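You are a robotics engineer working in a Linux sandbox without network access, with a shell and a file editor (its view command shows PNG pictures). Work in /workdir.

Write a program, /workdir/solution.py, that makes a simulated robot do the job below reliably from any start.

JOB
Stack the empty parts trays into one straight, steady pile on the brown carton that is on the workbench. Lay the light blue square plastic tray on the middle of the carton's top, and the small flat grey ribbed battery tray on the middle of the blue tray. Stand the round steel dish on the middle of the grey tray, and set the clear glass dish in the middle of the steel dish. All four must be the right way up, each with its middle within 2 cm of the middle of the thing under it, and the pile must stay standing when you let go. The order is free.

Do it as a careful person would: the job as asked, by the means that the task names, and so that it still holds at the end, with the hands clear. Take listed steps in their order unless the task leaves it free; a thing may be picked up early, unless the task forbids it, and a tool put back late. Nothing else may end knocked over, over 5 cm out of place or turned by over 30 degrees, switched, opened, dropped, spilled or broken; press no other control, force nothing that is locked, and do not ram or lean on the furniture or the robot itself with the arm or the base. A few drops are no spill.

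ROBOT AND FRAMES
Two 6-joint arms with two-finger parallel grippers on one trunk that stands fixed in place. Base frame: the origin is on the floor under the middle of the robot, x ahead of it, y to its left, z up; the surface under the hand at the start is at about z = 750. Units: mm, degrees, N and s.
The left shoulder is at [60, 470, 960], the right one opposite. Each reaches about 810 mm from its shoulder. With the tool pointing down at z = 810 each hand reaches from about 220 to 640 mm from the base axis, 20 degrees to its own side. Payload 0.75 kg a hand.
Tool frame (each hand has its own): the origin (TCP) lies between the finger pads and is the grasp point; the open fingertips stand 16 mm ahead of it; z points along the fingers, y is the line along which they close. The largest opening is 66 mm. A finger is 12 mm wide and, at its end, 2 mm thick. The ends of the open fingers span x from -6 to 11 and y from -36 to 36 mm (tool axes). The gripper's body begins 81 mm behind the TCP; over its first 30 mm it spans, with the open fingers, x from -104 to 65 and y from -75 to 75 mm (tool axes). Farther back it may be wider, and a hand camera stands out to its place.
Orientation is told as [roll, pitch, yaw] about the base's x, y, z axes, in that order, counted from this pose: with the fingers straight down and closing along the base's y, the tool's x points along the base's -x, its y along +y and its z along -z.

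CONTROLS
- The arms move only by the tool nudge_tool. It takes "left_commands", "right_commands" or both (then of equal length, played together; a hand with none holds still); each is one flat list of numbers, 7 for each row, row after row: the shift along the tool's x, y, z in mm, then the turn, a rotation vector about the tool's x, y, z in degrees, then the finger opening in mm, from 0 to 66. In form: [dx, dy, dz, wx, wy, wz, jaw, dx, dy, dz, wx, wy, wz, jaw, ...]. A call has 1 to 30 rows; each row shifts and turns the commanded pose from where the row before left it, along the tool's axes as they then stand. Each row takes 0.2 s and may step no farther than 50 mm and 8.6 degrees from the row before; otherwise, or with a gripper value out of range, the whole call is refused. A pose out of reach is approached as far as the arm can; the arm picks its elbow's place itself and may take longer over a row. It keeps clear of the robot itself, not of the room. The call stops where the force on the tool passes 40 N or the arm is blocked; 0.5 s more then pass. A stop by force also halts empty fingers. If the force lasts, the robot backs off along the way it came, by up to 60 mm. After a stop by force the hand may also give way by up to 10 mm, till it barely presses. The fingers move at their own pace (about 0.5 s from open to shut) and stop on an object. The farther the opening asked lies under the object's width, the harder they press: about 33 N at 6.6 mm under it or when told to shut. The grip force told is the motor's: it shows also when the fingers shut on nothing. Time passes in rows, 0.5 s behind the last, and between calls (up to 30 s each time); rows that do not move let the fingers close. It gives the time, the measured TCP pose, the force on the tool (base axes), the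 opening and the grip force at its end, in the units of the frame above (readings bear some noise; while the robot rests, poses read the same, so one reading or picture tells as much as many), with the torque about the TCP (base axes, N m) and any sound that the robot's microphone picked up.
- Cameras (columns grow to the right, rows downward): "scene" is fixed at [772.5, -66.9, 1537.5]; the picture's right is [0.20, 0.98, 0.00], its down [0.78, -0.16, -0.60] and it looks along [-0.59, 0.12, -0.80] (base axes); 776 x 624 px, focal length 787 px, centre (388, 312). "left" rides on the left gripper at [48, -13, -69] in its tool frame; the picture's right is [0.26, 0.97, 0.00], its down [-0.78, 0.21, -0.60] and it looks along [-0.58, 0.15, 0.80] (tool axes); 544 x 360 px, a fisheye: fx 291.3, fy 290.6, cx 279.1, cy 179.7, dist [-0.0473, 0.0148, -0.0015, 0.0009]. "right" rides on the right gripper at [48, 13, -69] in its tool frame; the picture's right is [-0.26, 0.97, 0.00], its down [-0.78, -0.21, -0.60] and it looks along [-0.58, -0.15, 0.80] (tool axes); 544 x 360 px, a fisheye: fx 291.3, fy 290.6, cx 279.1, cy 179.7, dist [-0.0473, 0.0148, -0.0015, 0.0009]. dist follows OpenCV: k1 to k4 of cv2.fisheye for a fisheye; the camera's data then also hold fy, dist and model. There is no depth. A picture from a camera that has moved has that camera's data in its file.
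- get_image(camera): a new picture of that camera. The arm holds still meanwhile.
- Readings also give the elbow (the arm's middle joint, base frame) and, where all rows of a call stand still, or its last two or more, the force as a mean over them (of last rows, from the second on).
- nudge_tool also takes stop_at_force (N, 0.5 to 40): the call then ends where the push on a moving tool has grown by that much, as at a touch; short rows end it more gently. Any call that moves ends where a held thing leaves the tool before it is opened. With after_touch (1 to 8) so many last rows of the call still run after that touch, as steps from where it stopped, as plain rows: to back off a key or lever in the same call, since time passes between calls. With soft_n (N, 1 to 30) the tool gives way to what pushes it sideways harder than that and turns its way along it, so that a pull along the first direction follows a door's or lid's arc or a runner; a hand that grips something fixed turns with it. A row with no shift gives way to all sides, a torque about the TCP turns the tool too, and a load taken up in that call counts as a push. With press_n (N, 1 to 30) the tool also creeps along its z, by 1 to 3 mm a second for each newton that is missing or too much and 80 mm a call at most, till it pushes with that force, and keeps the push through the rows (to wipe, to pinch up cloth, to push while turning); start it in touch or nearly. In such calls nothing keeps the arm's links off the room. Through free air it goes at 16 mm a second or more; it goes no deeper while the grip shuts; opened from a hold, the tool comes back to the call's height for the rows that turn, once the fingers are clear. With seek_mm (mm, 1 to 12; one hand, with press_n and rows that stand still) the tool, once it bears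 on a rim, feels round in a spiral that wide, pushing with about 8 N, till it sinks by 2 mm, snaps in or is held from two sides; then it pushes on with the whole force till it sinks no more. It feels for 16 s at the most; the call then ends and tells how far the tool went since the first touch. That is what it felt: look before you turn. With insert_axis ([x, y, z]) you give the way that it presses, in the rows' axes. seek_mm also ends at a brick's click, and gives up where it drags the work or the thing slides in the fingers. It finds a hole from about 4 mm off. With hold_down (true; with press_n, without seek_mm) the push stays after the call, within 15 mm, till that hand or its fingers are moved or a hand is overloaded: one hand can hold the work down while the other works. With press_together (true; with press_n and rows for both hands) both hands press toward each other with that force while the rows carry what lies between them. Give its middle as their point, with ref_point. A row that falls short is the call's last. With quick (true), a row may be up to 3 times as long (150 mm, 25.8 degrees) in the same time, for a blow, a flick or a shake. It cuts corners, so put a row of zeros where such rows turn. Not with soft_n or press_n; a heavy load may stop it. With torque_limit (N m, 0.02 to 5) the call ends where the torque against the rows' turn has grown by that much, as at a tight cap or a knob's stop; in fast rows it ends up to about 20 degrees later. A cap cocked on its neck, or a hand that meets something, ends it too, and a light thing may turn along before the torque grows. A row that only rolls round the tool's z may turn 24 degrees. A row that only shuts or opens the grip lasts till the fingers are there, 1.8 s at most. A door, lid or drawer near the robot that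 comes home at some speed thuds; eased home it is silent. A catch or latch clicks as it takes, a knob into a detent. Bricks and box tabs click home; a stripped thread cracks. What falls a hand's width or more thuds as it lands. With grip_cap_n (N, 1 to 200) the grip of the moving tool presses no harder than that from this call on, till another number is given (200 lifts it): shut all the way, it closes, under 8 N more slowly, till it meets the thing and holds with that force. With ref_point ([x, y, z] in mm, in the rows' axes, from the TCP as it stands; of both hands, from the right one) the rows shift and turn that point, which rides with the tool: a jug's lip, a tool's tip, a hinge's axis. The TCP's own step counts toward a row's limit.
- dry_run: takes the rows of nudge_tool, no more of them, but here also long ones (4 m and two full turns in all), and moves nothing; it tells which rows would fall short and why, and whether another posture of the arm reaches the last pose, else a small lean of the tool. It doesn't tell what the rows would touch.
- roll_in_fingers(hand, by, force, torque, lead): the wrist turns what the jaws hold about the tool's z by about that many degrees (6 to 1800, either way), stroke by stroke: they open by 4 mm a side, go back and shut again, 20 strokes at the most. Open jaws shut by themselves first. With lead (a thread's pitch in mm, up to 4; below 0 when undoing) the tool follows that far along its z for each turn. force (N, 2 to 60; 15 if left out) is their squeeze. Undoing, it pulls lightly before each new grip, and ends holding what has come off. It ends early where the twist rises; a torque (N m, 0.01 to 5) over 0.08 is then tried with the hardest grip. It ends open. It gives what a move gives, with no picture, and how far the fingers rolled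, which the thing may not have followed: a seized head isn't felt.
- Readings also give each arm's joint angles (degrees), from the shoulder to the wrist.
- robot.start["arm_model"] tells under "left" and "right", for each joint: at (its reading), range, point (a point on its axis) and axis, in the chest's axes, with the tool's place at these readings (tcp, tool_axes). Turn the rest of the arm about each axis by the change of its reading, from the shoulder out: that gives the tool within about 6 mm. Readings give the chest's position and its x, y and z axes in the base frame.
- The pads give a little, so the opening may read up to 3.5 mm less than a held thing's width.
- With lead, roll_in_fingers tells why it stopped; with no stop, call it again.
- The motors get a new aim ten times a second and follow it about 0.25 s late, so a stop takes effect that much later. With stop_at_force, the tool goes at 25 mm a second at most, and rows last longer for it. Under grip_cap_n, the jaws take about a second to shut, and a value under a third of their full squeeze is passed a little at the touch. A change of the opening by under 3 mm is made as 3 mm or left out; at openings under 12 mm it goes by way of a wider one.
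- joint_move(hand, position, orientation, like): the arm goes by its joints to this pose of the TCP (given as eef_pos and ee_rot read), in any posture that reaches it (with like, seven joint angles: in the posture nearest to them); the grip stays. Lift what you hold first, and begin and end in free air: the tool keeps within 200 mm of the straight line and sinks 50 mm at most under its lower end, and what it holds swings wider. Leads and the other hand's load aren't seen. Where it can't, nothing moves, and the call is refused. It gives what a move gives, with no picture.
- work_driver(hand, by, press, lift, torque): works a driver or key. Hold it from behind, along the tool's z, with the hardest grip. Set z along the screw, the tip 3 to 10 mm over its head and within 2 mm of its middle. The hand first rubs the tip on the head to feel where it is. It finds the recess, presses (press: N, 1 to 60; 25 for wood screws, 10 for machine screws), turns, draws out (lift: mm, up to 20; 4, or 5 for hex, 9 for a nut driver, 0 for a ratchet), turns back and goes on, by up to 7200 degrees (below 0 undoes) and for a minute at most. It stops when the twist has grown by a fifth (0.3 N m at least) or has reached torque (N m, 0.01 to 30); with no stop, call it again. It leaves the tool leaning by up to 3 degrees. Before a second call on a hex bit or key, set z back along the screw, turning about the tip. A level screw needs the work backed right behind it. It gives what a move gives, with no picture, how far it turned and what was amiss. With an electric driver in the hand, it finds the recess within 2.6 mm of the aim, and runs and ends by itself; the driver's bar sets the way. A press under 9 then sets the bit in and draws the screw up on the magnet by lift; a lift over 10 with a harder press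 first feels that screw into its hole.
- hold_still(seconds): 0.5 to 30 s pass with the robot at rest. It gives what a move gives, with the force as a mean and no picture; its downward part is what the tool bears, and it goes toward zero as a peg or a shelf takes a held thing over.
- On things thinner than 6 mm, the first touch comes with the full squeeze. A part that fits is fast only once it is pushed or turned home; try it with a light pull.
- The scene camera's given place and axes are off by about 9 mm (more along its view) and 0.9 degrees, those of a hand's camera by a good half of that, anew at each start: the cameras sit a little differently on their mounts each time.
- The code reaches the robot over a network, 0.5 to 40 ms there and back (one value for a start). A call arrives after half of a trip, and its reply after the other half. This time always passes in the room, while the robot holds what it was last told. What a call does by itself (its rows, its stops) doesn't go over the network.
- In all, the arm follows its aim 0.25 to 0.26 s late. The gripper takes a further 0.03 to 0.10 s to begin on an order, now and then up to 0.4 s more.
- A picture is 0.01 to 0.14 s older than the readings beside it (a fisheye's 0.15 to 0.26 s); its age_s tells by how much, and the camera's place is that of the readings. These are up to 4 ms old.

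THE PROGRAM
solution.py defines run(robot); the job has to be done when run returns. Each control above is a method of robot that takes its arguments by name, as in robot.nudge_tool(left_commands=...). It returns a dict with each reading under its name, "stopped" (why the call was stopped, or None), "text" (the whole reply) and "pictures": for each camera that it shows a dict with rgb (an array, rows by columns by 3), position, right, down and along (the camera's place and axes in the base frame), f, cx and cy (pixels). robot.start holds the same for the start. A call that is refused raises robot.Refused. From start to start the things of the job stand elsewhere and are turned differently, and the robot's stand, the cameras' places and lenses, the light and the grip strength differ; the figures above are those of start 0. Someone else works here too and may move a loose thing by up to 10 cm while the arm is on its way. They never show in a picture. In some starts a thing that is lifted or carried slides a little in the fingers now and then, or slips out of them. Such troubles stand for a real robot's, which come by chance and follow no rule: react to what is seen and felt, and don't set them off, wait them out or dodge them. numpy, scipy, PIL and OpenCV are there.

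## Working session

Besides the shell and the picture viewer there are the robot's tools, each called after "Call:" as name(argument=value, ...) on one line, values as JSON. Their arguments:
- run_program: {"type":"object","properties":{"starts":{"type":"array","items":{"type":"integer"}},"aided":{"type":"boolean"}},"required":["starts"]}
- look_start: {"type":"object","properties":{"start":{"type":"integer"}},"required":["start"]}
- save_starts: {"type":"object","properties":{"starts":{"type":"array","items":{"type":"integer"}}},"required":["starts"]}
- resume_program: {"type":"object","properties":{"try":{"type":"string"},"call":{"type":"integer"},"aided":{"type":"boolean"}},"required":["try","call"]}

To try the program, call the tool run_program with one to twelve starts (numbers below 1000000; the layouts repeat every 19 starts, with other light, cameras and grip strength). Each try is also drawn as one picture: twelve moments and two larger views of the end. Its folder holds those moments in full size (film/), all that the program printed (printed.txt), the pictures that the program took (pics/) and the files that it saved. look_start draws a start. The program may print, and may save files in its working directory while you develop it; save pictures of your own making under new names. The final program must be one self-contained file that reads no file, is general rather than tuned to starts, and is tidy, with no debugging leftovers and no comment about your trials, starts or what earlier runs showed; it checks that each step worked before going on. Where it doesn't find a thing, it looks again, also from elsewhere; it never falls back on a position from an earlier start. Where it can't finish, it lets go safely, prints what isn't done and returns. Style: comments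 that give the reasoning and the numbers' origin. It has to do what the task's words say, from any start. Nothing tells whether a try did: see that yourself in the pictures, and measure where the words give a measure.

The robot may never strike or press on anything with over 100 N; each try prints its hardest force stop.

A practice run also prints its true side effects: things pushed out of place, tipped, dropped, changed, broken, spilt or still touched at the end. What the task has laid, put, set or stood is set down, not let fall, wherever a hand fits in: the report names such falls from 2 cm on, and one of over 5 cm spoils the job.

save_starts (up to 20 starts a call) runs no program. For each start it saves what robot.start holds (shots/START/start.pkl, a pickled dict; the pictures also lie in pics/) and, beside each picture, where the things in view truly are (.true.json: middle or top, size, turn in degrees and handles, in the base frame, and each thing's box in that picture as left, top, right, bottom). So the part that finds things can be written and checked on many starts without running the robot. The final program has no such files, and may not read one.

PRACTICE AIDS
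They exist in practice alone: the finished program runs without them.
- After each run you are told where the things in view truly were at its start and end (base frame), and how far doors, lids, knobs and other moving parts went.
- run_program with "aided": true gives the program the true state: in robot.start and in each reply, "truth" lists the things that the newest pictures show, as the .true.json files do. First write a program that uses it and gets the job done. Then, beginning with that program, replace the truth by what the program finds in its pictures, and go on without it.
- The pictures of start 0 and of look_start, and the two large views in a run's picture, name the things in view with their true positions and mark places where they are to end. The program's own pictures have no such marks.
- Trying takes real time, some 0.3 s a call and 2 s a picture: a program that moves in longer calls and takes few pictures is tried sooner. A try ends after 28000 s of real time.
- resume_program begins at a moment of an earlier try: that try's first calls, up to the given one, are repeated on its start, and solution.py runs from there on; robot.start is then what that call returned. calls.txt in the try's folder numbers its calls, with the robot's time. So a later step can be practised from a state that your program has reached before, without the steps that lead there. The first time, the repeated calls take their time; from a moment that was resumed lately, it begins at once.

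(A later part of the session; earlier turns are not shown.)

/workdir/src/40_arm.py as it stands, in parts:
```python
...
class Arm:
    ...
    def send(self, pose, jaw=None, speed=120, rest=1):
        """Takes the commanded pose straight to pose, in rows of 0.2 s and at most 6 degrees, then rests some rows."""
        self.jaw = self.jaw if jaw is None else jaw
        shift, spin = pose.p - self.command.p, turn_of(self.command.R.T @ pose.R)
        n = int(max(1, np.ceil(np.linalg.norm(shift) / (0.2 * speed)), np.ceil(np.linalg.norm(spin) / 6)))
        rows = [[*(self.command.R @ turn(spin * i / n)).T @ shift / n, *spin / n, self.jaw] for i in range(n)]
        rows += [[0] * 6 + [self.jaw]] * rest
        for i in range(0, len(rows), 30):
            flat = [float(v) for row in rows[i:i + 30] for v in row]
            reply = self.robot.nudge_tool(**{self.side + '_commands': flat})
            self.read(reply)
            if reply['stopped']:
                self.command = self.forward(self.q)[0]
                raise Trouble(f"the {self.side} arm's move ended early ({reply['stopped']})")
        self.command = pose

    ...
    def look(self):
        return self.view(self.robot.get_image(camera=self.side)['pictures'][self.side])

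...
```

View /tmp/m.png

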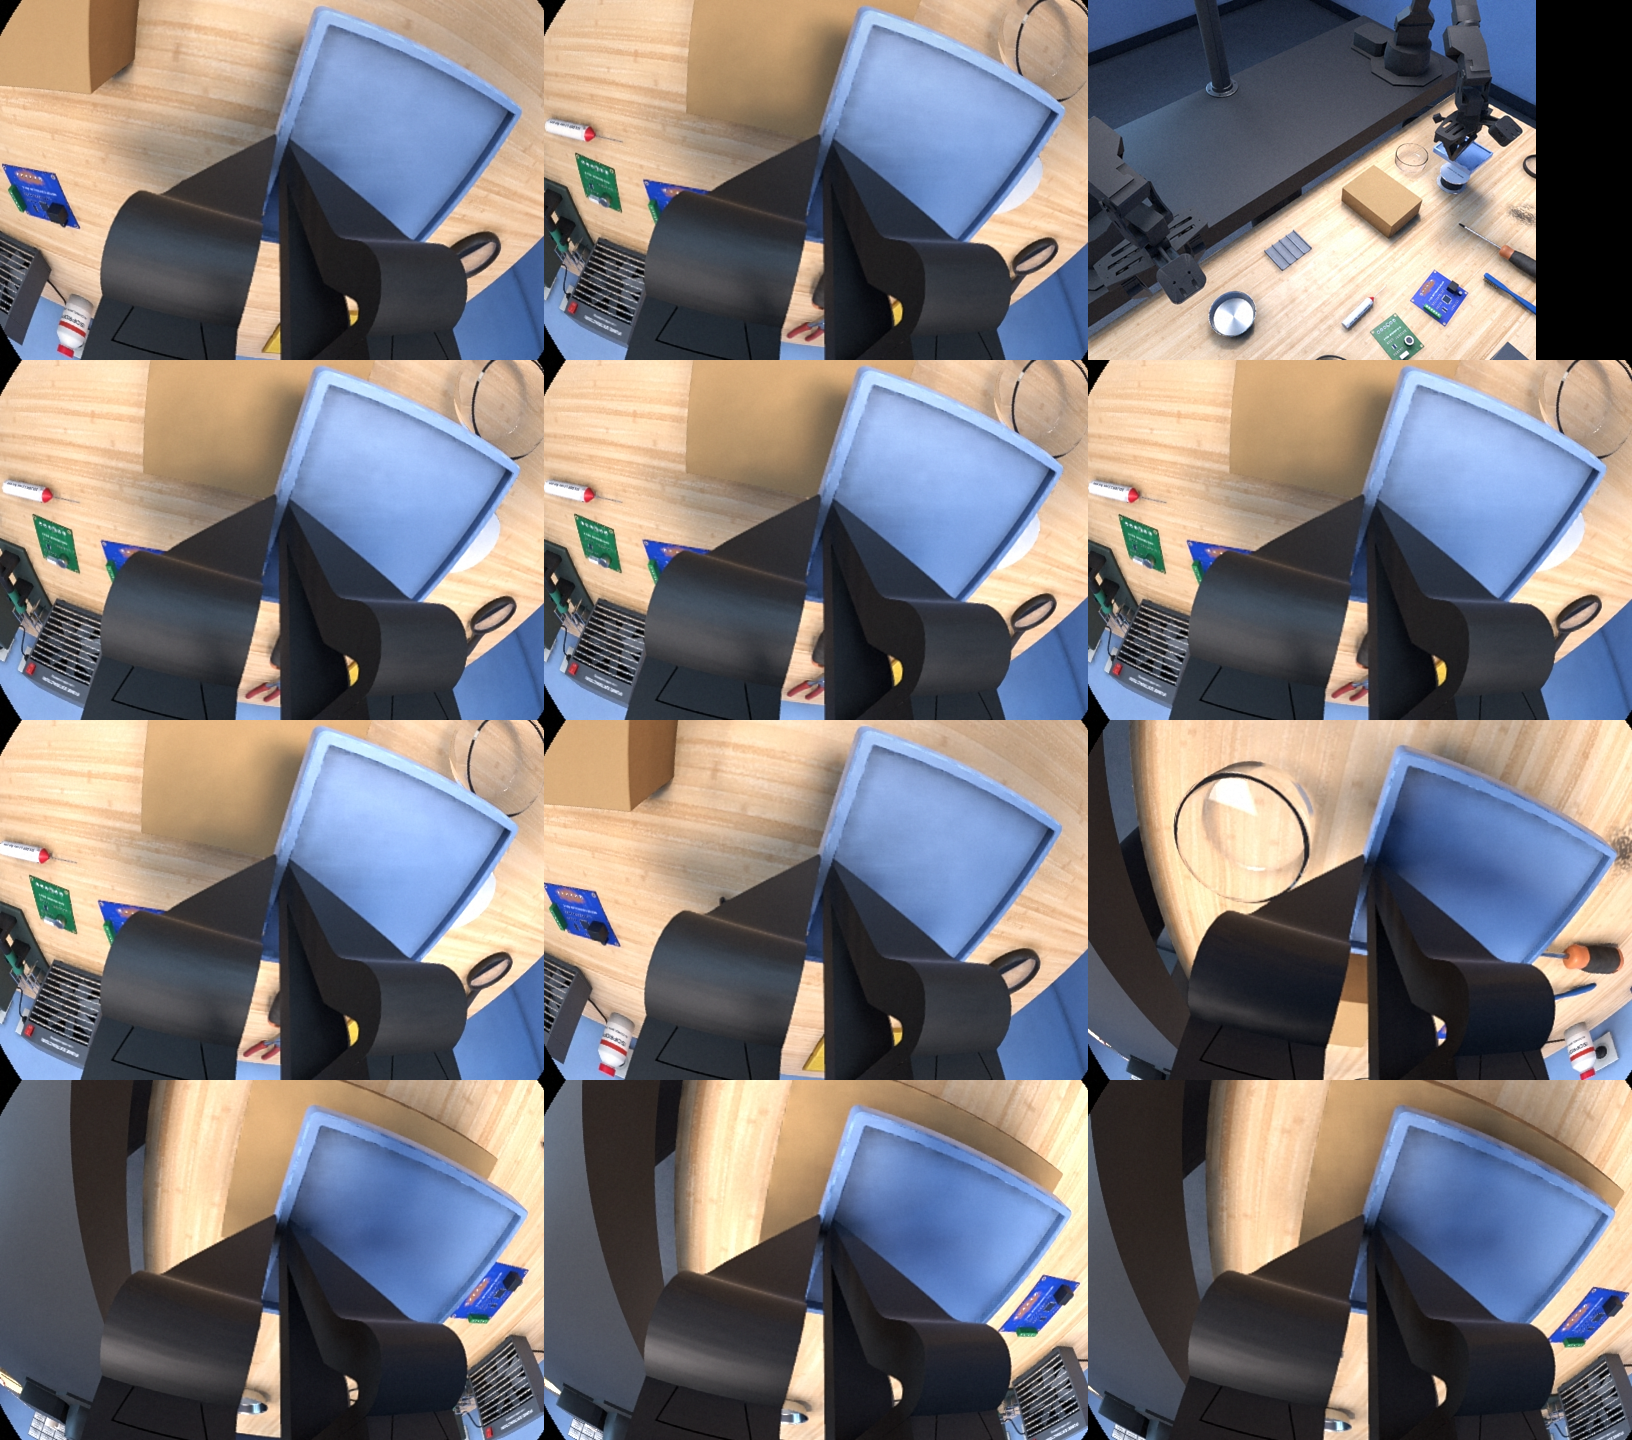

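Call:
run_program(starts=[110,111,112,113,114,115,116,117,118])

```text
start 110: the program ran to its end; ended at 218 s after 141 calls; force stops 0; side effects: none; picture: runs/021_start110/film.png
truly, at the start (base frame, mm): board holder middle [450.0, 270.0, 797.0], turned -180.0 degrees; sensor board carton middle [459.0, 101.0, 775.0], turned 4.0 degrees; battery tray middle [437.0, -40.0, 754.0], turned -180.0 degrees; steel parts dish middle [458.0, -314.0, 763.0], turned -177.0 degrees; glass dish middle [307.0, 183.0, 766.0], turned -128.0 degrees; wire reel middle [450.0, 270.0, 770.0], turned 180.0 degrees; solder wire dispenser middle [536.0, -127.0, 758.0], turned 2.0 degrees; sensor board middle [620.0, -130.0, 756.0], turned -96.0 degrees; cross screwdriver middle [640.0, 185.0, 765.0], turned -175.0 degrees; controller board middle [620.0, 0.0, 758.0], turned -83.0 degrees; fume extractor switch middle [753.0, -163.0, 883.0], turned to -12.0 degrees (shut -12.0, open 12.0); soldering iron cord middle [621.0, -338.0, 757.0]; magnifying glass middle [620.0, 500.0, 759.0], turned -160.0 degrees
truly, at the end (base frame, mm): board holder middle [461.0, 100.0, 807.0], turned 93.0 degrees; sensor board carton middle [459.0, 101.0, 775.0], turned 4.0 degrees; battery tray middle [461.0, 97.0, 813.0], turned -178.0 degrees; steel parts dish middle [461.0, 94.0, 830.0], turned -72.0 degrees; glass dish middle [461.0, 94.0, 848.0], turned 171.0 degrees; wire reel middle [450.0, 270.0, 770.0], turned 180.0 degrees; cartridge fuse middle [545.0, -500.0, 753.0], turned -11.0 degrees; cartridge fuse middle [545.0, -550.0, 753.0], turned -11.0 degrees; magnifying glass middle [620.0, 500.0, 759.0], turned -160.0 degrees; soldering iron cord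 middle [621.0, -338.0, 757.0]; solder wire dispenser middle [536.0, -127.0, 758.0], turned 2.0 degrees; usb stick middle [589.0, -591.0, 754.0], turned -110.0 degrees; rechargeable battery middle [650.0, -440.0, 757.0], turned -180.0 degrees; leather desk pad middle [425.0, -738.0, 751.0], turned -179.0 degrees; rechargeable battery middle [630.0, -630.0, 757.0], turned -180.0 degrees; rechargeable battery middle [650.0, -600.0, 757.0], turned -180.0 degrees
truly, parts that move: fume extractor switch turns from -12 (shut) to 12 (open) degrees: -12 at the start, -12 to -12 on the way, -12 at the end; extractor rotor turns from 0 (shut) to 360 (open) degrees: 0 at the start, 0 to 0 on the way, 0 at the end; temperature knob turns from 0 (shut) to 240 (open) degrees: 0 at the start, 0 to 0 on the way, 0 at the end

start 111: the program ran to its end; ended at 236 s after 162 calls; force stops 0; side effects: none; picture: runs/021_start111/film.png
truly, at the start (base frame, mm): board holder middle [450.0, 270.0, 797.0], turned 180.0 degrees; sensor board carton middle [446.0, 24.0, 775.0], turned 105.0 degrees; battery tray middle [446.0, -147.0, 754.0], turned 180.0 degrees; steel parts dish middle [417.0, -275.0, 763.0], turned 124.0 degrees; glass dish middle [293.0, 109.0, 766.0], turned -81.0 degrees; solder wire dispenser middle [536.0, -128.0, 758.0], turned 2.0 degrees; wire reel middle [450.0, 270.0, 770.0], turned 180.0 degrees; sensor board middle [620.0, -130.0, 756.0], turned -96.0 degrees; soldering iron cord middle [621.0, -338.0, 757.0]; controller board middle [620.0, 0.0, 758.0], turned -83.0 degrees; fume extractor switch middle [753.0, -163.0, 883.0], turned to -12.0 degrees (shut -12.0, open 12.0); soldering iron middle [727.0, -240.0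, 794.0], turned -90.0 degrees; cross screwdriver middle [640.0, 185.0, 765.0], turned -175.0 degrees
truly, at the end (base frame, mm): board holder middle [448.0, 22.0, 807.0], turned 105.0 degrees; sensor board carton middle [446.0, 24.0, 775.0], turned 105.0 degrees; battery tray middle [446.0, 23.0, 813.0], turned -165.0 degrees; steel parts dish middle [446.0, 22.0, 830.0], turned -162.0 degrees; glass dish middle [446.0, 22.0, 848.0], turned -167.0 degrees; wire reel middle [450.0, 270.0, 770.0], turned 180.0 degrees; cartridge fuse middle [545.0, -500.0, 753.0], turned -11.0 degrees; cartridge fuse middle [545.0, -550.0, 753.0], turned -11.0 degrees; soldering iron cord middle [621.0, -338.0, 757.0]; solder wire dispenser middle [536.0, -128.0, 758.0], turned 2.0 degrees; usb stick middle [588.0, -591.0, 754.0], turned -110.0 degrees; rechargeable battery middle [650.0, -440.0, 757.0], turned 180.0 degrees; leather desk pad middle [424.0, -738.0, 751.0], turned -179.0 degrees
truly, parts that move: fume extractor switch turns from -12 (shut) to 12 (open) degrees: -12 at the start, -12 to -12 on the way, -12 at the end; extractor rotor turns from 0 (shut) to 360 (open) degrees: 0 at the start, 0 to 0 on the way, 0 at the end

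start 112: the program ran to its end; ended at 217 s after 148 calls; force stops 0; side effects: none; picture: runs/021_start112/film.png
truly, at the start (base frame, mm): board holder middle [450.0, 270.0, 797.0], turned 180.0 degrees; sensor board carton middle [486.0, 39.0, 775.0], turned 89.0 degrees; battery tray middle [399.0, -99.0, 754.0], turned 180.0 degrees; steel parts dish middle [328.0, -250.0, 763.0], turned 170.0 degrees; glass dish middle [371.0, 163.0, 766.0], turned -160.0 degrees; wire reel middle [450.0, 270.0, 770.0], turned 180.0 degrees; solder wire dispenser middle [536.0, -128.0, 758.0], turned 2.0 degrees; sensor board middle [620.0, -130.0, 756.0], turned -96.0 degrees; controller board middle [620.0, 0.0, 758.0], turned -83.0 degrees; cross screwdriver middle [640.0, 185.0, 765.0], turned -175.0 degrees; fume extractor switch middle [753.0, -163.0, 883.0], turned to -12.0 degrees (shut -12.0, open 12.0); soldering iron middle [727.0, -240.0, 794.0], turned -90.0 degrees; soldering iron cord middle [621.0, -338.0, 757.0]; magnifying glass middle [620.0, 500.0, 759.0], turned -160.0 degrees; antistatic brush middle [722.0, 110.0, 756.0], turned -172.0 degrees; extractor rotor middle [778.0, -120.0, 815.0], turned to 0.0 degrees (shut 0.0, open 360.0)
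truly, at the end (base frame, mm): board holder middle [487.0, 41.0, 807.0], turned 134.0 degrees; sensor board carton middle [486.0, 39.0, 775.0], turned 89.0 degrees; battery tray middle [485.0, 39.0, 813.0], turned -136.0 degrees; steel parts dish middle [485.0, 39.0, 830.0], turned -102.0 degrees; glass dish middle [485.0, 39.0, 848.0], turned 156.0 degrees; wire reel middle [450.0, 270.0, 770.0], turned 180.0 degrees; cartridge fuse middle [545.0, -500.0, 753.0], turned -11.0 degrees; cartridge fuse middle [545.0, -550.0, 753.0], turned -11.0 degrees; magnifying glass middle [620.0, 500.0, 759.0], turned -160.0 degrees; soldering iron cord middle [621.0, -338.0, 757.0]; solder wire dispenser middle [536.0, -128.0, 758.0], turned 2.0 degrees; usb stick middle [588.0, -591.0, 754.0], turned -110.0 degrees; rechargeable battery middle [650.0, -440.0, 757.0], turned 180.0 degrees; leather desk pad middle [424.0, -738.0, 751.0], turned -179.0 degrees; cross screwdriver middle [640.0, 185.0, 765.0], turned -175.0 degrees
truly, parts that move: fume extractor switch turns from -12 (shut) to 12 (open) degrees: -12 at the start, -12 to -12 on the way, -12 at the end; extractor rotor turns from 0 (shut) to 360 (open) degrees: 0 at the start, 0 to 0 on the way, 0 at the end

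start 113: the program ran to its end; ended at 200 s after 132 calls; force stops 0; side effects: none; picture: runs/021_start113/film.png
truly, at the start (base frame, mm): board holder middle [500.0, 320.0, 797.0], turned 180.0 degrees; sensor board carton middle [444.0, 76.0, 775.0], turned 89.0 degrees; battery tray middle [412.0, -94.0, 754.0], turned 180.0 degrees; steel parts dish middle [448.0, -278.0, 763.0], turned -87.0 degrees; glass dish middle [374.0, 256.0, 766.0], turned -60.0 degrees; wire reel middle [500.0, 320.0, 770.0], turned 180.0 degrees; solder wire dispenser middle [586.0, -78.0, 758.0], turned 2.0 degrees; cross screwdriver middle [690.0, 235.0, 765.0], turned -175.0 degrees
truly, at the end (base frame, mm): board holder middle [445.0, 75.0, 807.0], turned 134.0 degrees; sensor board carton middle [444.0, 76.0, 775.0], turned 89.0 degrees; battery tray middle [443.0, 74.0, 813.0], turned -137.0 degrees; steel parts dish middle [444.0, 76.0, 830.0], turned 16.0 degrees; glass dish middle [444.0, 76.0, 848.0], turned -119.0 degrees; wire reel middle [500.0, 320.0, 770.0], turned 180.0 degrees; cartridge fuse middle [595.0, -450.0, 753.0], turned -11.0 degrees; cartridge fuse middle [595.0, -500.0, 753.0], turned -11.0 degrees; leather desk pad middle [474.0, -688.0, 751.0], turned -179.0 degrees; usb stick middle [639.0, -541.0, 754.0], turned -110.0 degrees; magnifying glass middle [670.0, 550.0, 759.0], turned -160.0 degrees; soldering iron cord middle [671.0, -288.0, 757.0]; rechargeable battery middle [700.0, -390.0, 757.0], turned 180.0 degrees
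truly, parts that move: fume extractor switch turns from -12 (shut) to 12 (open) degrees: -12 at the start, -12 to -12 on the way, -12 at the end; extractor rotor turns from 0 (shut) to 360 (open) degrees: 0 at the start, 0 to 0 on the way, 0 at the end; temperature knob turns from 0 (shut) to 240 (open) degrees: 0 at the start, 0 to 0 on the way, 0 at the end

start 114: the program ran to its end; ended at 213 s after 135 calls; force stops 0; side effects: none; picture: runs/021_start114/film.png
truly, at the start (base frame, mm): board holder middle [400.0, 270.0, 797.0], turned -180.0 degrees; sensor board carton middle [420.0, 50.0, 775.0], turned -180.0 degrees; battery tray middle [298.0, -72.0, 754.0], turned -180.0 degrees; steel parts dish middle [381.0, -229.0, 763.0], turned 96.0 degrees; glass dish middle [296.0, 124.0, 766.0], turned 165.0 degrees; wire reel middle [400.0, 270.0, 770.0], turned 180.0 degrees; solder wire dispenser middle [486.0, -127.0, 758.0], turned 2.0 degrees; cross screwdriver middle [590.0, 185.0, 765.0], turned -175.0 degrees; sensor board middle [570.0, -130.0, 756.0], turned -96.0 degrees; controller board middle [570.0, 0.0, 758.0], turned -83.0 degrees; antistatic brush middle [672.0, 110.0, 756.0], turned -172.0 degrees; fume extractor switch middle [703.0, -163.0, 883.0], turned to -12.0 degrees (shut -12.0, open 12.0); magnifying glass middle [570.0, 500.0, 759.0], turned -160.0 degrees; soldering iron cord middle [571.0, -338.0, 757.0]; soldering iron middle [678.0, -239.0, 794.0], turned -90.0 degrees
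truly, at the end (base frame, mm): board holder middle [420.0, 51.0, 807.0], turned 180.0 degrees; sensor board carton middle [420.0, 50.0, 775.0], turned -180.0 degrees; battery tray middle [420.0, 52.0, 813.0], turned 90.0 degrees; steel parts dish middle [421.0, 53.0, 830.0], turned 172.0 degrees; glass dish middle [421.0, 53.0, 848.0], turned -134.0 degrees; wire reel middle [400.0, 270.0, 770.0], turned 180.0 degrees; cartridge fuse middle [495.0, -500.0, 753.0], turned -11.0 degrees; cartridge fuse middle [495.0, -550.0, 753.0], turned -11.0 degrees; soldering iron cord middle [571.0, -338.0, 757.0]; rechargeable battery middle [600.0, -440.0, 757.0], turned -180.0 degrees; usb stick middle [539.0, -591.0, 754.0], turned -110.0 degrees; solder wire dispenser middle [486.0, -127.0, 758.0], turned 2.0 degrees; leather desk pad middle [375.0, -738.0, 751.0], turned -179.0 degrees; cross screwdriver middle [590.0, 185.0, 765.0], turned -175.0 degrees; rechargeable battery middle [600.0, -600.0, 757.0], turned -180.0 degrees; rechargeable battery middle [580.0, -630.0, 757.0], turned -180.0 degrees
truly, parts that move: fume extractor switch turns from -12 (shut) to 12 (open) degrees: -12 at the start, -12 to -12 on the way, -12 at the end; extractor rotor turns from 0 (shut) to 360 (open) degrees: 0 at the start, 0 to 0 on the way, 0 at the end; temperature knob turns from 0 (shut) to 240 (open) degrees: 0 at the start, 0 to 0 on the way, 0 at the end

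start 115: the program ran to its end; ended at 254 s after 157 calls; force stops 0; side effects: none; picture: runs/021_start115/film.png
truly, at the start (base frame, mm): board holder middle [400.0, 320.0, 797.0], turned 180.0 degrees; sensor board carton middle [435.0, 67.0, 775.0], turned 92.0 degrees; battery tray middle [287.0, -80.0, 754.0], turned 180.0 degrees; steel parts dish middle [431.0, -207.0, 763.0], turned 91.0 degrees; glass dish middle [260.0, 85.0, 766.0], turned 139.0 degrees; solder wire dispenser middle [486.0, -78.0, 758.0], turned 2.0 degrees; wire reel middle [400.0, 320.0, 770.0], turned 180.0 degrees; sensor board middle [570.0, -80.0, 756.0], turned -96.0 degrees; soldering iron cord middle [571.0, -288.0, 757.0]; soldering iron middle [677.0, -190.0, 794.0], turned -90.0 degrees; fume extractor switch middle [703.0, -113.0, 883.0], turned to -12.0 degrees (shut -12.0, open 12.0); cross screwdriver middle [590.0, 235.0, 765.0], turned -175.0 degrees; controller board middle [570.0, 50.0, 758.0], turned -83.0 degrees; rechargeable battery middle [600.0, -390.0, 757.0], turned 180.0 degrees; soldering iron stand middle [705.0, -190.0, 779.0], turned 180.0 degrees; antistatic brush middle [672.0, 160.0, 756.0], turned -172.0 degrees
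truly, at the end (base frame, mm): board holder middle [436.0, 66.0, 807.0], turned -178.0 degrees; sensor board carton middle [435.0, 67.0, 775.0], turned 92.0 degrees; battery tray middle [433.0, 64.0, 813.0], turned 92.0 degrees; steel parts dish middle [431.0, 65.0, 830.0], turned 165.0 degrees; glass dish middle [431.0, 65.0, 848.0], turned 6.0 degrees; wire reel middle [400.0, 320.0, 770.0], turned 180.0 degrees; cartridge fuse middle [495.0, -450.0, 753.0], turned -11.0 degrees; cartridge fuse middle [495.0, -500.0, 753.0], turned -11.0 degrees; usb stick middle [539.0, -541.0, 754.0], turned -110.0 degrees; magnifying glass middle [570.0, 550.0, 759.0], turned -160.0 degrees; soldering iron cord middle [571.0, -288.0, 757.0]; rechargeable battery middle [600.0, -390.0, 757.0], turned 180.0 degrees; leather desk pad middle [374.0, -688.0, 751.0], turned -179.0 degrees; rechargeable battery middle [580.0, -580.0, 757.0], turned 180.0 degrees; rechargeable battery middle [600.0, -550.0, 757.0], turned 180.0 degrees; cross screwdriver middle [590.0, 235.0, 765.0], turned -175.0 degrees
truly, parts that move: fume extractor switch turns from -12 (shut) to 12 (open) degrees: -12 at the start, -12 to -12 on the way, -12 at the end; extractor rotor turns from 0 (shut) to 360 (open) degrees: 0 at the start, 0 to 0 on the way, 0 at the end; temperature knob turns from 0 (shut) to 240 (open) degrees: 0 at the start, 0 to 0 on the way, 0 at the end
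Trouble: the right arm's move ended early (stopped in row 6 (right hand): the held thing left the tool; the commanded pose is now the measured one).

start 116: the program ran to its end; ended at 233 s after 156 calls; force stops 0; side effects: none; picture: runs/021_start116/film.png
truly, at the start (base frame, mm): board holder middle [500.0, 220.0, 797.0], turned 180.0 degrees; sensor board carton middle [520.0, 0.0, 775.0], turned 180.0 degrees; battery tray middle [501.0, -142.0, 754.0], turned 180.0 degrees; steel parts dish middle [332.0, -191.0, 763.0], turned -171.0 degrees; glass dish middle [394.0, -8.0, 766.0], turned 38.0 degrees; wire reel middle [500.0, 220.0, 770.0], turned 180.0 degrees; solder wire dispenser middle [586.0, -178.0, 758.0], turned 2.0 degrees; sensor board middle [670.0, -180.0, 756.0], turned -96.0 degrees
truly, at the end (base frame, mm): board holder middle [522.0, 0.0, 807.0], turned 120.0 degrees; sensor board carton middle [520.0, 0.0, 775.0], turned 180.0 degrees; battery tray middle [525.0, 3.0, 813.0], turned -151.0 degrees; steel parts dish middle [524.0, 4.0, 830.0], turned -96.0 degrees; glass dish middle [524.0, 4.0, 848.0], turned 20.0 degrees; wire reel middle [500.0, 220.0, 770.0], turned 180.0 degrees; cartridge fuse middle [595.0, -550.0, 753.0], turned -11.0 degrees; solder wire dispenser middle [586.0, -178.0, 758.0], turned 2.0 degrees; cartridge fuse middle [595.0, -600.0, 753.0], turned -11.0 degrees; soldering iron cord middle [671.0, -388.0, 757.0]; rechargeable battery middle [700.0, -490.0, 757.0], turned 180.0 degrees
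truly, parts that move: fume extractor switch turns from -12 (shut) to 12 (open) degrees: -12 at the start, -12 to -12 on the way, -12 at the end; extractor rotor turns from 0 (shut) to 360 (open) degrees: 0 at the start, 0 to 0 on the way, 0 at the end
Trouble: the grey tray is no longer under the hand.

start 117: the program ran to its end; ended at 219 s after 144 calls; force stops 0; side effects: none; picture: runs/021_start117/film.png
truly, at the start (base frame, mm): board holder middle [550.0, 270.0, 797.0], turned -180.0 degrees; sensor board carton middle [523.0, 53.0, 775.0], turned 139.0 degrees; battery tray middle [527.0, -216.0, 754.0], turned -180.0 degrees; steel parts dish middle [407.0, -294.0, 763.0], turned -4.0 degrees; glass dish middle [403.0, 245.0, 766.0], turned -119.0 degrees; solder wire dispenser middle [636.0, -127.0, 758.0], turned 2.0 degrees
truly, at the end (base frame, mm): board holder middle [525.0, 54.0, 807.0], turned 139.0 degrees; sensor board carton middle [523.0, 53.0, 775.0], turned 139.0 degrees; battery tray middle [525.0, 53.0, 813.0], turned -131.0 degrees; steel parts dish middle [527.0, 54.0, 830.0], turned 118.0 degrees; glass dish middle [527.0, 54.0, 848.0], turned 150.0 degrees; wire reel middle [550.0, 270.0, 770.0], turned -180.0 degrees; cartridge fuse middle [645.0, -500.0, 753.0], turned -11.0 degrees; cartridge fuse middle [645.0, -550.0, 753.0], turned -11.0 degrees; magnifying glass middle [720.0, 500.0, 759.0], turned -160.0 degrees
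truly, parts that move: fume extractor switch turns from -12 (shut) to 12 (open) degrees: -12 at the start, -12 to -12 on the way, -12 at the end; extractor rotor turns from 0 (shut) to 360 (open) degrees: 0 at the start, 0 to 0 on the way, 0 at the end; temperature knob turns from 0 (shut) to 240 (open) degrees: 0 at the start, 0 to 0 on the way, 0 at the end

start 118: the program ran to its end; ended at 333 s after 195 calls; force stops 1, the hardest at 40 N; side effects: none; picture: runs/021_start118/film.png
truly, at the start (base frame, mm): board holder middle [400.0, 370.0, 797.0], turned 180.0 degrees; sensor board carton middle [370.0, 130.0, 775.0], turned -102.0 degrees; battery tray middle [269.0, -7.0, 754.0], turned 180.0 degrees; steel parts dish middle [251.0, -191.0, 763.0], turned -163.0 degrees; glass dish middle [306.0, 264.0, 766.0], turned -14.0 degrees; wire reel middle [400.0, 370.0, 770.0], turned 180.0 degrees; solder wire dispenser middle [486.0, -28.0, 758.0], turned 2.0 degrees; cross screwdriver middle [590.0, 285.0, 765.0], turned -175.0 degrees; magnifying glass middle [570.0, 600.0, 759.0], turned -160.0 degrees; sensor board middle [570.0, -30.0, 756.0], turned -96.0 degrees; controller board middle [570.0, 100.0, 758.0], turned -83.0 degrees; antistatic brush middle [672.0, 210.0, 756.0], turned -172.0 degrees; fume extractor switch middle [703.0, -63.0, 883.0], turned to -12.0 degrees (shut -12.0, open 12.0); soldering iron cord middle [571.0, -238.0, 757.0]
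truly, at the end (base frame, mm): board holder middle [371.0, 130.0, 807.0], turned 78.0 degrees; sensor board carton middle [370.0, 130.0, 775.0], turned -102.0 degrees; battery tray middle [370.0, 129.0, 813.0], turned 168.0 degrees; steel parts dish middle [251.0, -191.0, 763.0], turned -163.0 degrees; glass dish middle [306.0, 264.0, 766.0], turned -14.0 degrees; wire reel middle [400.0, 370.0, 770.0], turned 180.0 degrees; cartridge fuse middle [495.0, -400.0, 753.0], turned -11.0 degrees; cartridge fuse middle [495.0, -450.0, 753.0], turned -11.0 degrees; usb stick middle [539.0, -491.0, 754.0], turned -110.0 degrees; leather desk pad middle [374.0, -638.0, 751.0], turned -179.0 degrees; rechargeable battery middle [600.0, -340.0, 757.0], turned 180.0 degrees; magnifying glass middle [558.0, 615.0, 759.0], turned -164.0 degrees; rechargeable battery middle [580.0, -530.0, 757.0], turned 180.0 degrees; cross screwdriver middle [590.0, 285.0, 765.0], turned -175.0 degrees; soldering iron cord middle [571.0, -238.0, 757.0]; rechargeable battery middle [600.0, -500.0, 757.0], turned 180.0 degrees
truly, parts that move: fume extractor switch turns from -12 (shut) to 12 (open) degrees: -12 at the start, -12 to -12 on the way, -12 at the end; temperature knob turns from 0 (shut) to 240 (open) degrees: 0 at the start, 0 to 0 on the way, 0 at the end; extractor rotor turns from 0 (shut) to 360 (open) degrees: 0 at the start, 0 to 0 on the way, 0 at the end; soldering station switch turns from -12 (shut) to 12 (open) degrees: -12 at the start, -12 to -12 on the way, -12 at the end; ribbon cable turns from 0 (shut) to 80 (open) degrees: -0 at the start, -0 to -0 on the way, -0 at the end
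Trouble: the fingers did not get down beside the wall of the steel dish.
Trouble: the left arm's move ended early (stopped in row 4 (left hand): the force on the tool passed its limit at 40 N (the readings are from after the stop); the commanded pose is now the measured one).
Trouble: the steel dish is no longer under the hand.
Trouble: the steel dish is no longer under the hand.
Trouble: the steel dish is no longer under the hand.
Trouble: the steel dish is no longer under the hand.
Trouble: the steel dish is no longer under the hand.
Trouble: the steel dish is no longer under the hand.
Not done: the steel dish is not on the middle of the grey tray.
Not done: the glass dish is not on the middle of the steel dish.
```

View /workdir/runs/021_start118/film.png

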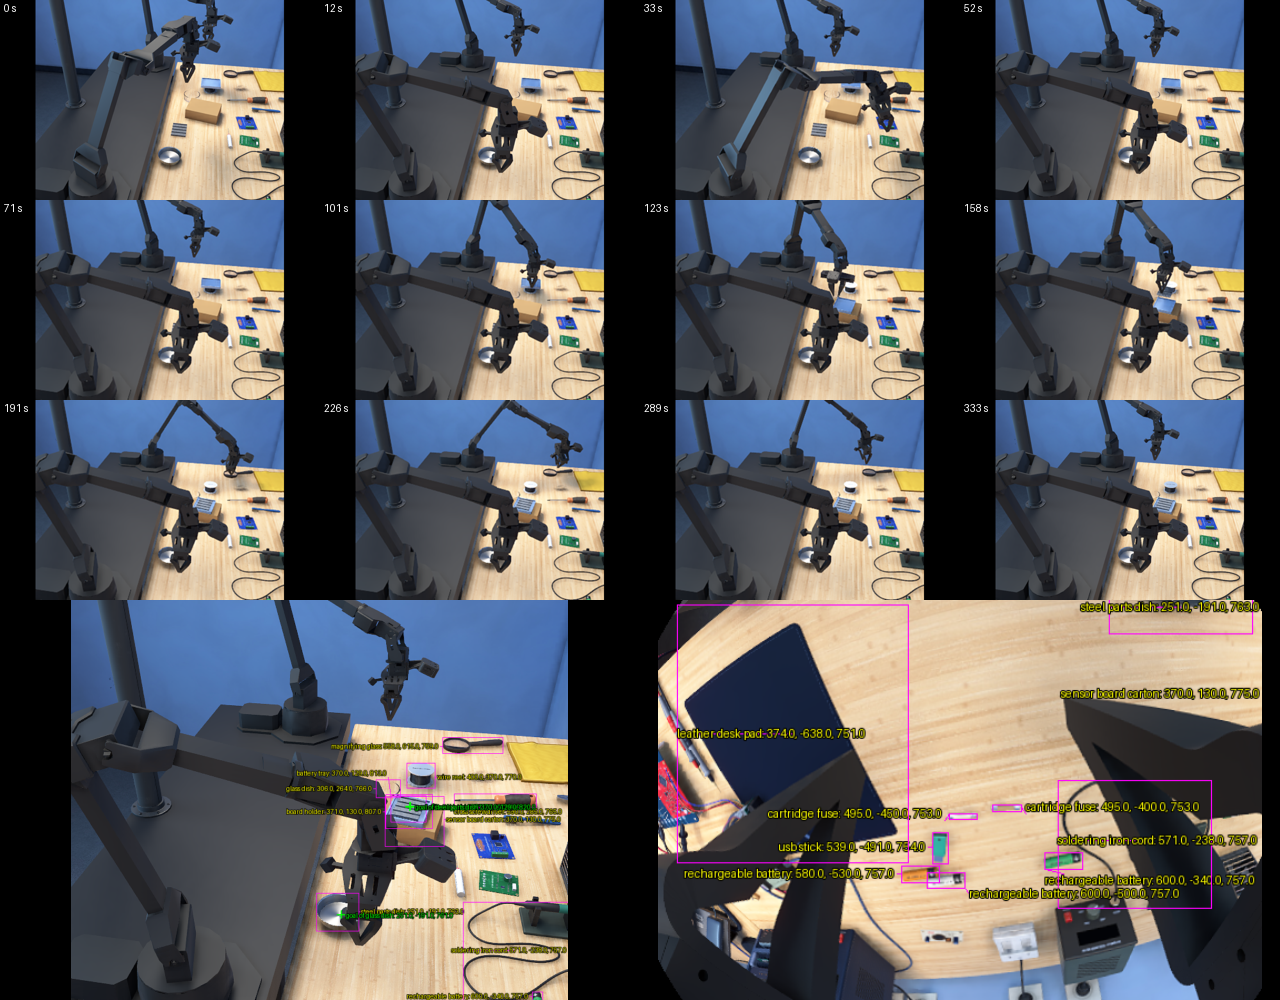

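```bash
cd /workdir; cat runs/021_start118/calls.txt | tr '\n' ';' | sed 's/nudge_tool/n/g; s/get_image/IMG/g'; echo; ls runs/021_start118/pics | grep png | tr '\n' ' '; echo; cat src/40_arm.py
```

```text
1 4.3 s n;2 7.0 s n;3 7.0 s IMG;4 12.4 s IMG;5 17.5 s n;6 17.5 s IMG;7 20.8 s n;8 20.8 s IMG;9 25.9 s n;10 25.9 s IMG;11 30.1 s n;12 30.1 s IMG;13 33.5 s n;14 33.5 s IMG;15 37.3 s n;16 40.3 s n;17 40.3 s IMG;18 44.8 s n;19 47.7 s n;20 47.7 s IMG;21 52.5 s n;22 52.5 s IMG;23 55.3 s n;24 55.3 s IMG;25 57.8 s n;26 57.8 s IMG;27 59.9 s n;28 59.9 s IMG;29 62.3 s n;30 62.3 s IMG;31 64.8 s n;32 67.8 s n;33 67.8 s IMG;34 71.5 s n;35 73.4 s n;36 73.4 s IMG;37 75.8 s n;38 75.8 s IMG;39 78.0 s n;40 80.5 s n;41 80.5 s IMG;42 82.6 s n;43 82.6 s IMG;44 85.4 s n;45 85.4 s IMG;46 89.8 s n;47 89.8 s IMG;48 94.9 s n;49 96.0 s n;50 96.1 s IMG;51 97.3 s n;52 98.2 s n;53 99.3 s n;54 99.3 s IMG;55 101.0 s n;56 102.7 s n;57 104.4 s n;58 104.4 s IMG;59 105.7 s n;60 109.8 s n;61 109.8 s IMG;62 111.5 s n;63 111.5 s IMG;64 113.0 s n;65 113.9 s n;66 115.0 s n;67 116.0 s n;68 116.0 s IMG;69 117.6 s n;70 117.6 s IMG;71 118.6 s n;72 120.3 s n;73 122.0 s n;74 123.0 s n;75 125.7 s n;76 125.7 s IMG;77 130.3 s n;78 130.3 s IMG;79 135.6 s n;80 135.6 s IMG;81 140.2 s n;82 141.9 s n;83 141.9 s IMG;84 143.1 s n;85 144.2 s n;86 145.2 s n;87 146.1 s n;88 147.0 s n;89 147.0 s IMG;90 149.0 s n;91 150.7 s n;92 152.7 s n;93 153.6 s n;94 153.6 s IMG;95 155.5 s n;96 158.0 s n;97 158.0 s IMG;98 159.7 s n;99 159.7 s IMG;100 161.5 s n;101 162.4 s n;102 162.4 s IMG;103 163.8 s n;104 164.7 s n;105 164.7 s IMG;106 166.6 s n;107 166.6 s IMG;108 167.8 s n;109 169.6 s n;110 171.5 s n;111 172.4 s n;112 174.6 s n;113 174.6 s IMG;114 179.9 s n;115 179.9 s IMG;116 186.3 s n;117 186.3 s IMG;118 189.2 s n;119 190.7 s n;120 190.7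 s IMG;121 192.1 s n;122 193.0 s n;123 194.3 s n;124 195.2 s n;125 195.2 s IMG;126 197.4 s n;127 199.9 s n;128 202.8 s n;129 202.8 s IMG;130 207.3 s n;131 207.3 s IMG;132 213.8 s n;133 213.8 s IMG;134 216.1 s n;135 217.7 s n;136 217.7 s IMG;137 219.2 s n;138 220.4 s n;139 221.5 s n;140 222.6 s n;141 223.8 s n;142 225.8 s n;143 228.9 s n;144 228.9 s IMG;145 232.9 s n;146 233.0 s IMG;147 239.4 s n;148 239.4 s IMG;149 240.8 s n;150 240.8 s IMG;151 243.6 s n;152 245.3 s n;153 245.3 s IMG;154 247.7 s n;155 251.6 s n;156 251.6 s IMG;157 257.4 s n;158 257.4 s IMG;159 260.4 s n;160 261.9 s n;161 261.9 s IMG;162 264.3 s n;163 267.2 s n;164 267.2 s IMG;165 273.5 s n;166 273.5 s IMG;167 276.2 s n;168 277.7 s n;169 277.7 s IMG;170 279.9 s n;171 283.0 s n;172 283.0 s IMG;173 288.8 s n;174 288.8 s IMG;175 292.7 s n;176 294.5 s n;177 294.5 s IMG;178 297.1 s n;179 300.0 s n;180 300.0 s IMG;181 306.8 s n;182 306.8 s IMG;183 309.4 s n;184 310.9 s n;185 310.9 s IMG;186 313.4 s n;187 317.4 s n;188 317.4 s IMG;189 324.1 s n;190 324.1 s IMG;191 326.6 s n;192 328.3 s n;193 328.3 s IMG;194 330.3 s n;195 332.7 s n;
000_left.png 000_right.png 000_scene.png 004_scene.png 005_scene.png 008_left.png 010_left.png 013_scene.png 015_right.png 018_right.png 022_left.png 026_right.png 028_scene.png 030_right.png 033_right.png 035_right.png 037_right.png 041_left.png 045_right.png 047_right.png 051_left.png 053_left.png 056_left.png 058_left.png 062_left.png 066_left.png 071_left.png 075_left.png 077_left.png 083_left.png 085_left.png 092_left.png 095_left.png 097_left.png 101_left.png 107_left.png 113_left.png 117_left.png 119_left.png 122_left.png 125_left.png 128_left.png 134_left.png 137_left.png 139_left.png 143_left.png 148_left.png 153_left.png 155_left.png 158_left.png 161_left.png 170_left.png 172_left.png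 175_left.png 177_left.png 180_left.png 183_left.png 186_left.png 189_left.png 192_left.png 195_left.png 198_left.png 201_left.png 204_left.png 207_left.png 210_left.png 213_left.png 216_left.png 219_left.png 222_left.png 225_left.png 
# ---------------------------------------------------------------------------------------------------------------------
# An arm

# Corners of one finger in the tool frame with the jaws shut, as measured in the hand camera's picture, and of the
# gripper's body and camera as the robot's description gives them.
TIP_NEAR, TIP_FAR, TIP_BACK = (8.5, 0, 15.3), (-1.4, 0, 15.3), (8.5, 1.7, 15.3)
BACK_EDGE, FAR_EDGE = (14.3, 14.8, -14), (-15.4, 3.9, -24)
FINGER_WEDGE = [TIP_NEAR, TIP_FAR, TIP_BACK, BACK_EDGE, FAR_EDGE, (18, 25, -34), (16, 2, -34), (-28, 6, -60)]
FINGER_ROOT = [(x, y, z) for x, z in ((22, -31), (29, -40), (28, -56), (0, -60)) for y in (1, 14, 27)]
HAND_BODY = ([(x, y, -81) for x in (-35, 35) for y in (-75, -40, 0, 40, 75)]
             + [(x, y, -81) for x in (-104, 65) for y in (-30, 30)] + [(48, 0, -60), (40, 0, -140)])

# Shoulder to wrist with the elbow still bent by 40 degrees. On a straighter arm the joints' friction alone reads as
# the 40 N that stop a move.
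REACH = 578


def on_finger(points, opening, side):
    return (np.array(points, float) + [0, opening / 2, 0]) * [1, side, 1]


class Arm:
    """Keeps three things apart: the commanded pose, the joints as they are read (q), and the tool as it truly is."""

    JOINTS = [0, 1, 3, 4, 5, 6]     # of the seven that are told, the third never moves
    # Aim minus reading at which each joint comes to rest after a move to smaller, and to larger, angles: friction,
    # and at the shoulder the arm's weight. These are measured means; each arm refines them as it moves.
    LAG = np.array([[-0.2, -1.8, -0.4, 0.05, -0.35, -0.3], [0.1, 0.65, 0.5, 0.35, 0.2, 0.1]])

    def __init__(self, robot, side):
        self.robot, self.side = robot, side
        self.sign = 1 if side == 'left' else -1
        model = robot.start['arm_model'][side]
        chest = Pose(np.transpose(robot.start['chest axes']), robot.start['chest position'])
        self.home = np.array(model['at'])[self.JOINTS]
        self.points = chest(np.array(model['point'])[self.JOINTS])
        self.axes = np.array(model['axis'])[self.JOINTS] @ chest.R.T
        self.axes /= np.linalg.norm(self.axes, axis=1, keepdims=True)
        self.home_tool = chest @ Pose(Rotation.from_matrix(np.transpose(model['tool_axes'])).as_matrix(), model['tcp'])
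        self.shoulder = self.points[1]
        self.links = np.linalg.norm(np.diff([*self.points[[1, 2, 4]], self.home_tool.p], axis=0), axis=1)
        self.lag = self.LAG.copy()
        # True minus read angles: some degrees, most of it in the wrist, yet only about 6 mm at the fingertips.
        self.bias = np.zeros(6)
        J = self.forward(self.home)[1]
        self.bias_cov = np.linalg.inv(np.diag(np.array([1.5, 1.5, 1.5, 3, 2, 3.5]) ** -2) + J[:3].T @ J[:3] / 6 ** 2)
        self.read(robot.start)
        self.command = self.forward(self.q)[0]
        self.jaw = 66
        self.mount = self.find_mount(robot.start['pictures'][side])
        self.wood = np.zeros(3)
        self.wood = self.view(robot.start['pictures'][side]).bench_tint()

    def forward(self, q):
        """The tool's pose at these joint angles, and its Jacobian."""
        so_far, points, axes = Pose(np.eye(3), np.zeros(3)), [], []
        for point, axis, angle in zip(self.points, self.axes, q - self.home):
            points.append(so_far(point))
            axes.append(so_far.R @ axis)
            R = turn(axis * angle)
            so_far = so_far @ Pose(R, point - R @ point)
        tool = so_far @ self.home_tool
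        return tool, np.hstack([np.radians(np.cross(axes, tool.p - points)), axes]).T

    def inverse(self, pose, q):
        """The joint angles for the pose, in the posture of q."""
        for _ in range(40):
            tool, J = self.forward(q)
            error = pose.minus(tool)
            if np.abs(error).max() < 0.01:
                break
            step = np.linalg.solve(J.T @ J + 0.01 * np.eye(6), J.T @ error)
            q = q + step * min(1, 15 / np.abs(step).max())
        return q

    def wrist(self, tool):
        """The wrist's centre as seen from the shoulder."""
        return tool.p - self.links[2] * tool.R[:, 2] - self.shoulder

    def azimuth(self, point):
        return np.degrees(np.arctan2(*(point - self.shoulder)[1::-1]))

    def posture(self, tool):
        """Distance from shoulder to wrist, and the forearm's roll, the wrist's bend and the hand's spin."""
        wrist = self.wrist(tool)
        distance = np.linalg.norm(wrist)
        upper, fore, _ = self.links
        droop = np.arccos(np.clip((fore ** 2 + distance ** 2 - upper ** 2) / (2 * fore * distance), -1, 1))
        forearm = Rotation.from_euler('ZY', [np.arctan2(wrist[1], wrist[0]), droop - np.arcsin(wrist[2] / distance)])
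        hand = Rotation.from_matrix(tool.R[:, ::-1] * [1, 1, -1])
        return (distance, *(forearm.inv() * hand).as_euler('XYX', degrees=True))

    def within_reach(self, tool):
        wrist = self.wrist(tool)
        return tool.moved(wrist * min(0, (REACH + 10) / np.linalg.norm(wrist) - 1))

    def read(self, reply):
        # The angles are told to a tenth of a degree, a millimetre at the tool, so they are refined from its pose.
        R = Rotation.from_euler('xyz', reply[self.side + '_ee_rot'], degrees=True).as_matrix() @ DOWN
        joints = np.array(reply[self.side + '_joint angles'])[self.JOINTS]
        self.q = self.inverse(Pose(R, reply[self.side + '_eef_pos']), joints)
        self.opening = reply[self.side + '_width']

    @property
    def tool(self):
        return self.forward(self.q + self.bias)[0]

    def send(self, pose, jaw=None, speed=120, rest=1):
        """Takes the commanded pose straight to pose, in rows of 0.2 s and at most 6 degrees, then rests some rows."""
        self.jaw = self.jaw if jaw is None else jaw
        shift, spin = pose.p - self.command.p, turn_of(self.command.R.T @ pose.R)
        n = int(max(1, np.ceil(np.linalg.norm(shift) / (0.2 * speed)), np.ceil(np.linalg.norm(spin) / 6)))
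        rows = [[*(self.command.R @ turn(spin * i / n)).T @ shift / n, *spin / n, self.jaw] for i in range(n)]
        rows += [[0] * 6 + [self.jaw]] * rest
        for i in range(0, len(rows), 30):
            flat = [float(v) for row in rows[i:i + 30] for v in row]
            reply = self.robot.nudge_tool(**{self.side + '_commands': flat})
            self.read(reply)
            if reply['stopped']:
                self.command = self.forward(self.q)[0]
                raise Trouble(f"the {self.side} arm's move ended early ({reply['stopped']})")
        self.command = pose

    def move(self, pose, jaw=None, speed=120, within=None, touching=False):
        """Brings the true tool to pose, correcting up to four times if it has to come within some mm of it.

        Each joint is aimed beyond its goal by its lag for the way it has to go. If it fell short, its aim is moved
        on by what is missing; if it is nearly there (about 0.5 mm at the tool), it is left alone. A move that may
        end in a touch says nothing about the lag, and its push is kept.
        """
        pose = self.within_reach(pose)
        goal = self.inverse(pose, self.q + self.bias) - self.bias
        aim, joints, way = self.inverse(self.command, self.q), np.arange(6), np.full(6, -1)
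        for _ in range(5 if within else 1):
            start, error, before = self.q, goal - self.q, way
            way = (error > 0).astype(int)
            fresh = np.where(way == before, aim + error, goal + self.lag[way, joints])
            aim = np.where(np.abs(error) > [0.04, 0.05, 0.08, 0.15, 0.15, 0.3], fresh, aim)
            self.send(self.forward(aim)[0], jaw, speed)
            if not touching:
                # Only joints that really ran are learnt from. The bounds keep an unforeseen touch from being
                # taken for friction, and the aim from winding up against it.
                lag = np.clip(aim - self.q, self.LAG[way, joints] - 0.9, self.LAG[way, joints] + 0.9)
                self.lag[way, joints] += 0.5 * (lag - self.lag[way, joints]) * (np.abs(self.q - start) > 0.8)
                aim = self.q + np.clip(aim - self.q, self.LAG[0] - 1.3, self.LAG[1] + 1.3)
                self.command = self.forward(aim)[0]
            if within and np.linalg.norm(self.tool.p - pose.p) < within:
                break

    def set_jaw(self, jaw):
        """Waits a second, since the fingers may begin 0.5 s late and need 0.5 s."""
        self.send(self.command, jaw, rest=4)

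    def relax(self):
        """Takes the spring load out of the joints by commanding the very pose that they have."""
        self.send(self.forward(self.q)[0], speed=40)

    def view(self, picture):
        tool = self.tool
        fingers = [tool(on_finger(part, self.opening, s)) for part in (FINGER_WEDGE, FINGER_ROOT) for s in (1, -1)]
        return View(picture, tool @ self.mount, self.wood).without(*fingers)

    def look(self):
        return self.view(self.robot.get_image(camera=self.side)['pictures'][self.side])

    def find_mount(self, picture):
        """The camera's true pose in the tool frame, from where the open fingers show in its picture.

        The told place is off by about 5 mm along each axis, so the fits begin out to three times that.
        """
        lines = (TIP_BACK, BACK_EDGE), (TIP_NEAR, TIP_FAR), (TIP_FAR, FAR_EDGE)
        edges = np.vstack([segment(*on_finger(line, self.opening, s), step=1.5) for line in lines for s in (1, -1)])
        told = self.tool.inv() @ camera_of(picture)
        view, belief = View(picture, told), believe(level(0, 0, 0), (9, 9, 9, 0.4, 0.4, 0.4))
        fits = [fit(view, lambda eye: edges, 0.3, belief, level(*start), (24, 12, 6, 3, 2))
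                for start in itertools.product((-15, -5, 5, 15), repeat=3)]
        return max(fits, key=lambda found: found.score).pose.inv() @ told

    def learn_level(self, view, found, z, yaw=None):
        """Corrects the bias by a thing that is known to stand level at height z (and turned by yaw, if given).

        This is a Kalman step; a measurement that is far off is trusted less. Returns the thing's corrected pose.
        """
        tool, J = self.forward(self.q + self.bias)
        n = 3 if yaw is None else 4
        H = np.vstack([J[2] + np.radians(np.cross(J[3:].T, found.pose.p - tool.p))[:, 2], J[3:]])[:n]
        error = level(*found.pose.p[:2], z, found.pose.yaw if yaw is None else yaw).minus(found.pose)[2:2 + n]
        cov = self.bias_cov + 0.15 ** 2 * np.eye(6)     # the bias drifts with posture and load
        noise = (np.linalg.inv(found.weight)[2:, 2:] + np.diag([1.5, 0.5, 0.5, 1.5]) ** 2)[:n, :n]
        noise *= max(1, error @ np.linalg.solve(H @ cov @ H.T + noise, error) / 12)
        gain = cov @ H.T @ np.linalg.inv(H @ cov @ H.T + noise)
        self.bias = self.bias + gain @ error
        self.bias_cov = cov - gain @ H @ cov
        view.camera = self.tool @ self.mount
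        pose = self.tool @ tool.inv() @ found.pose
        return level(*pose.p[:2], z, pose.yaw)
```

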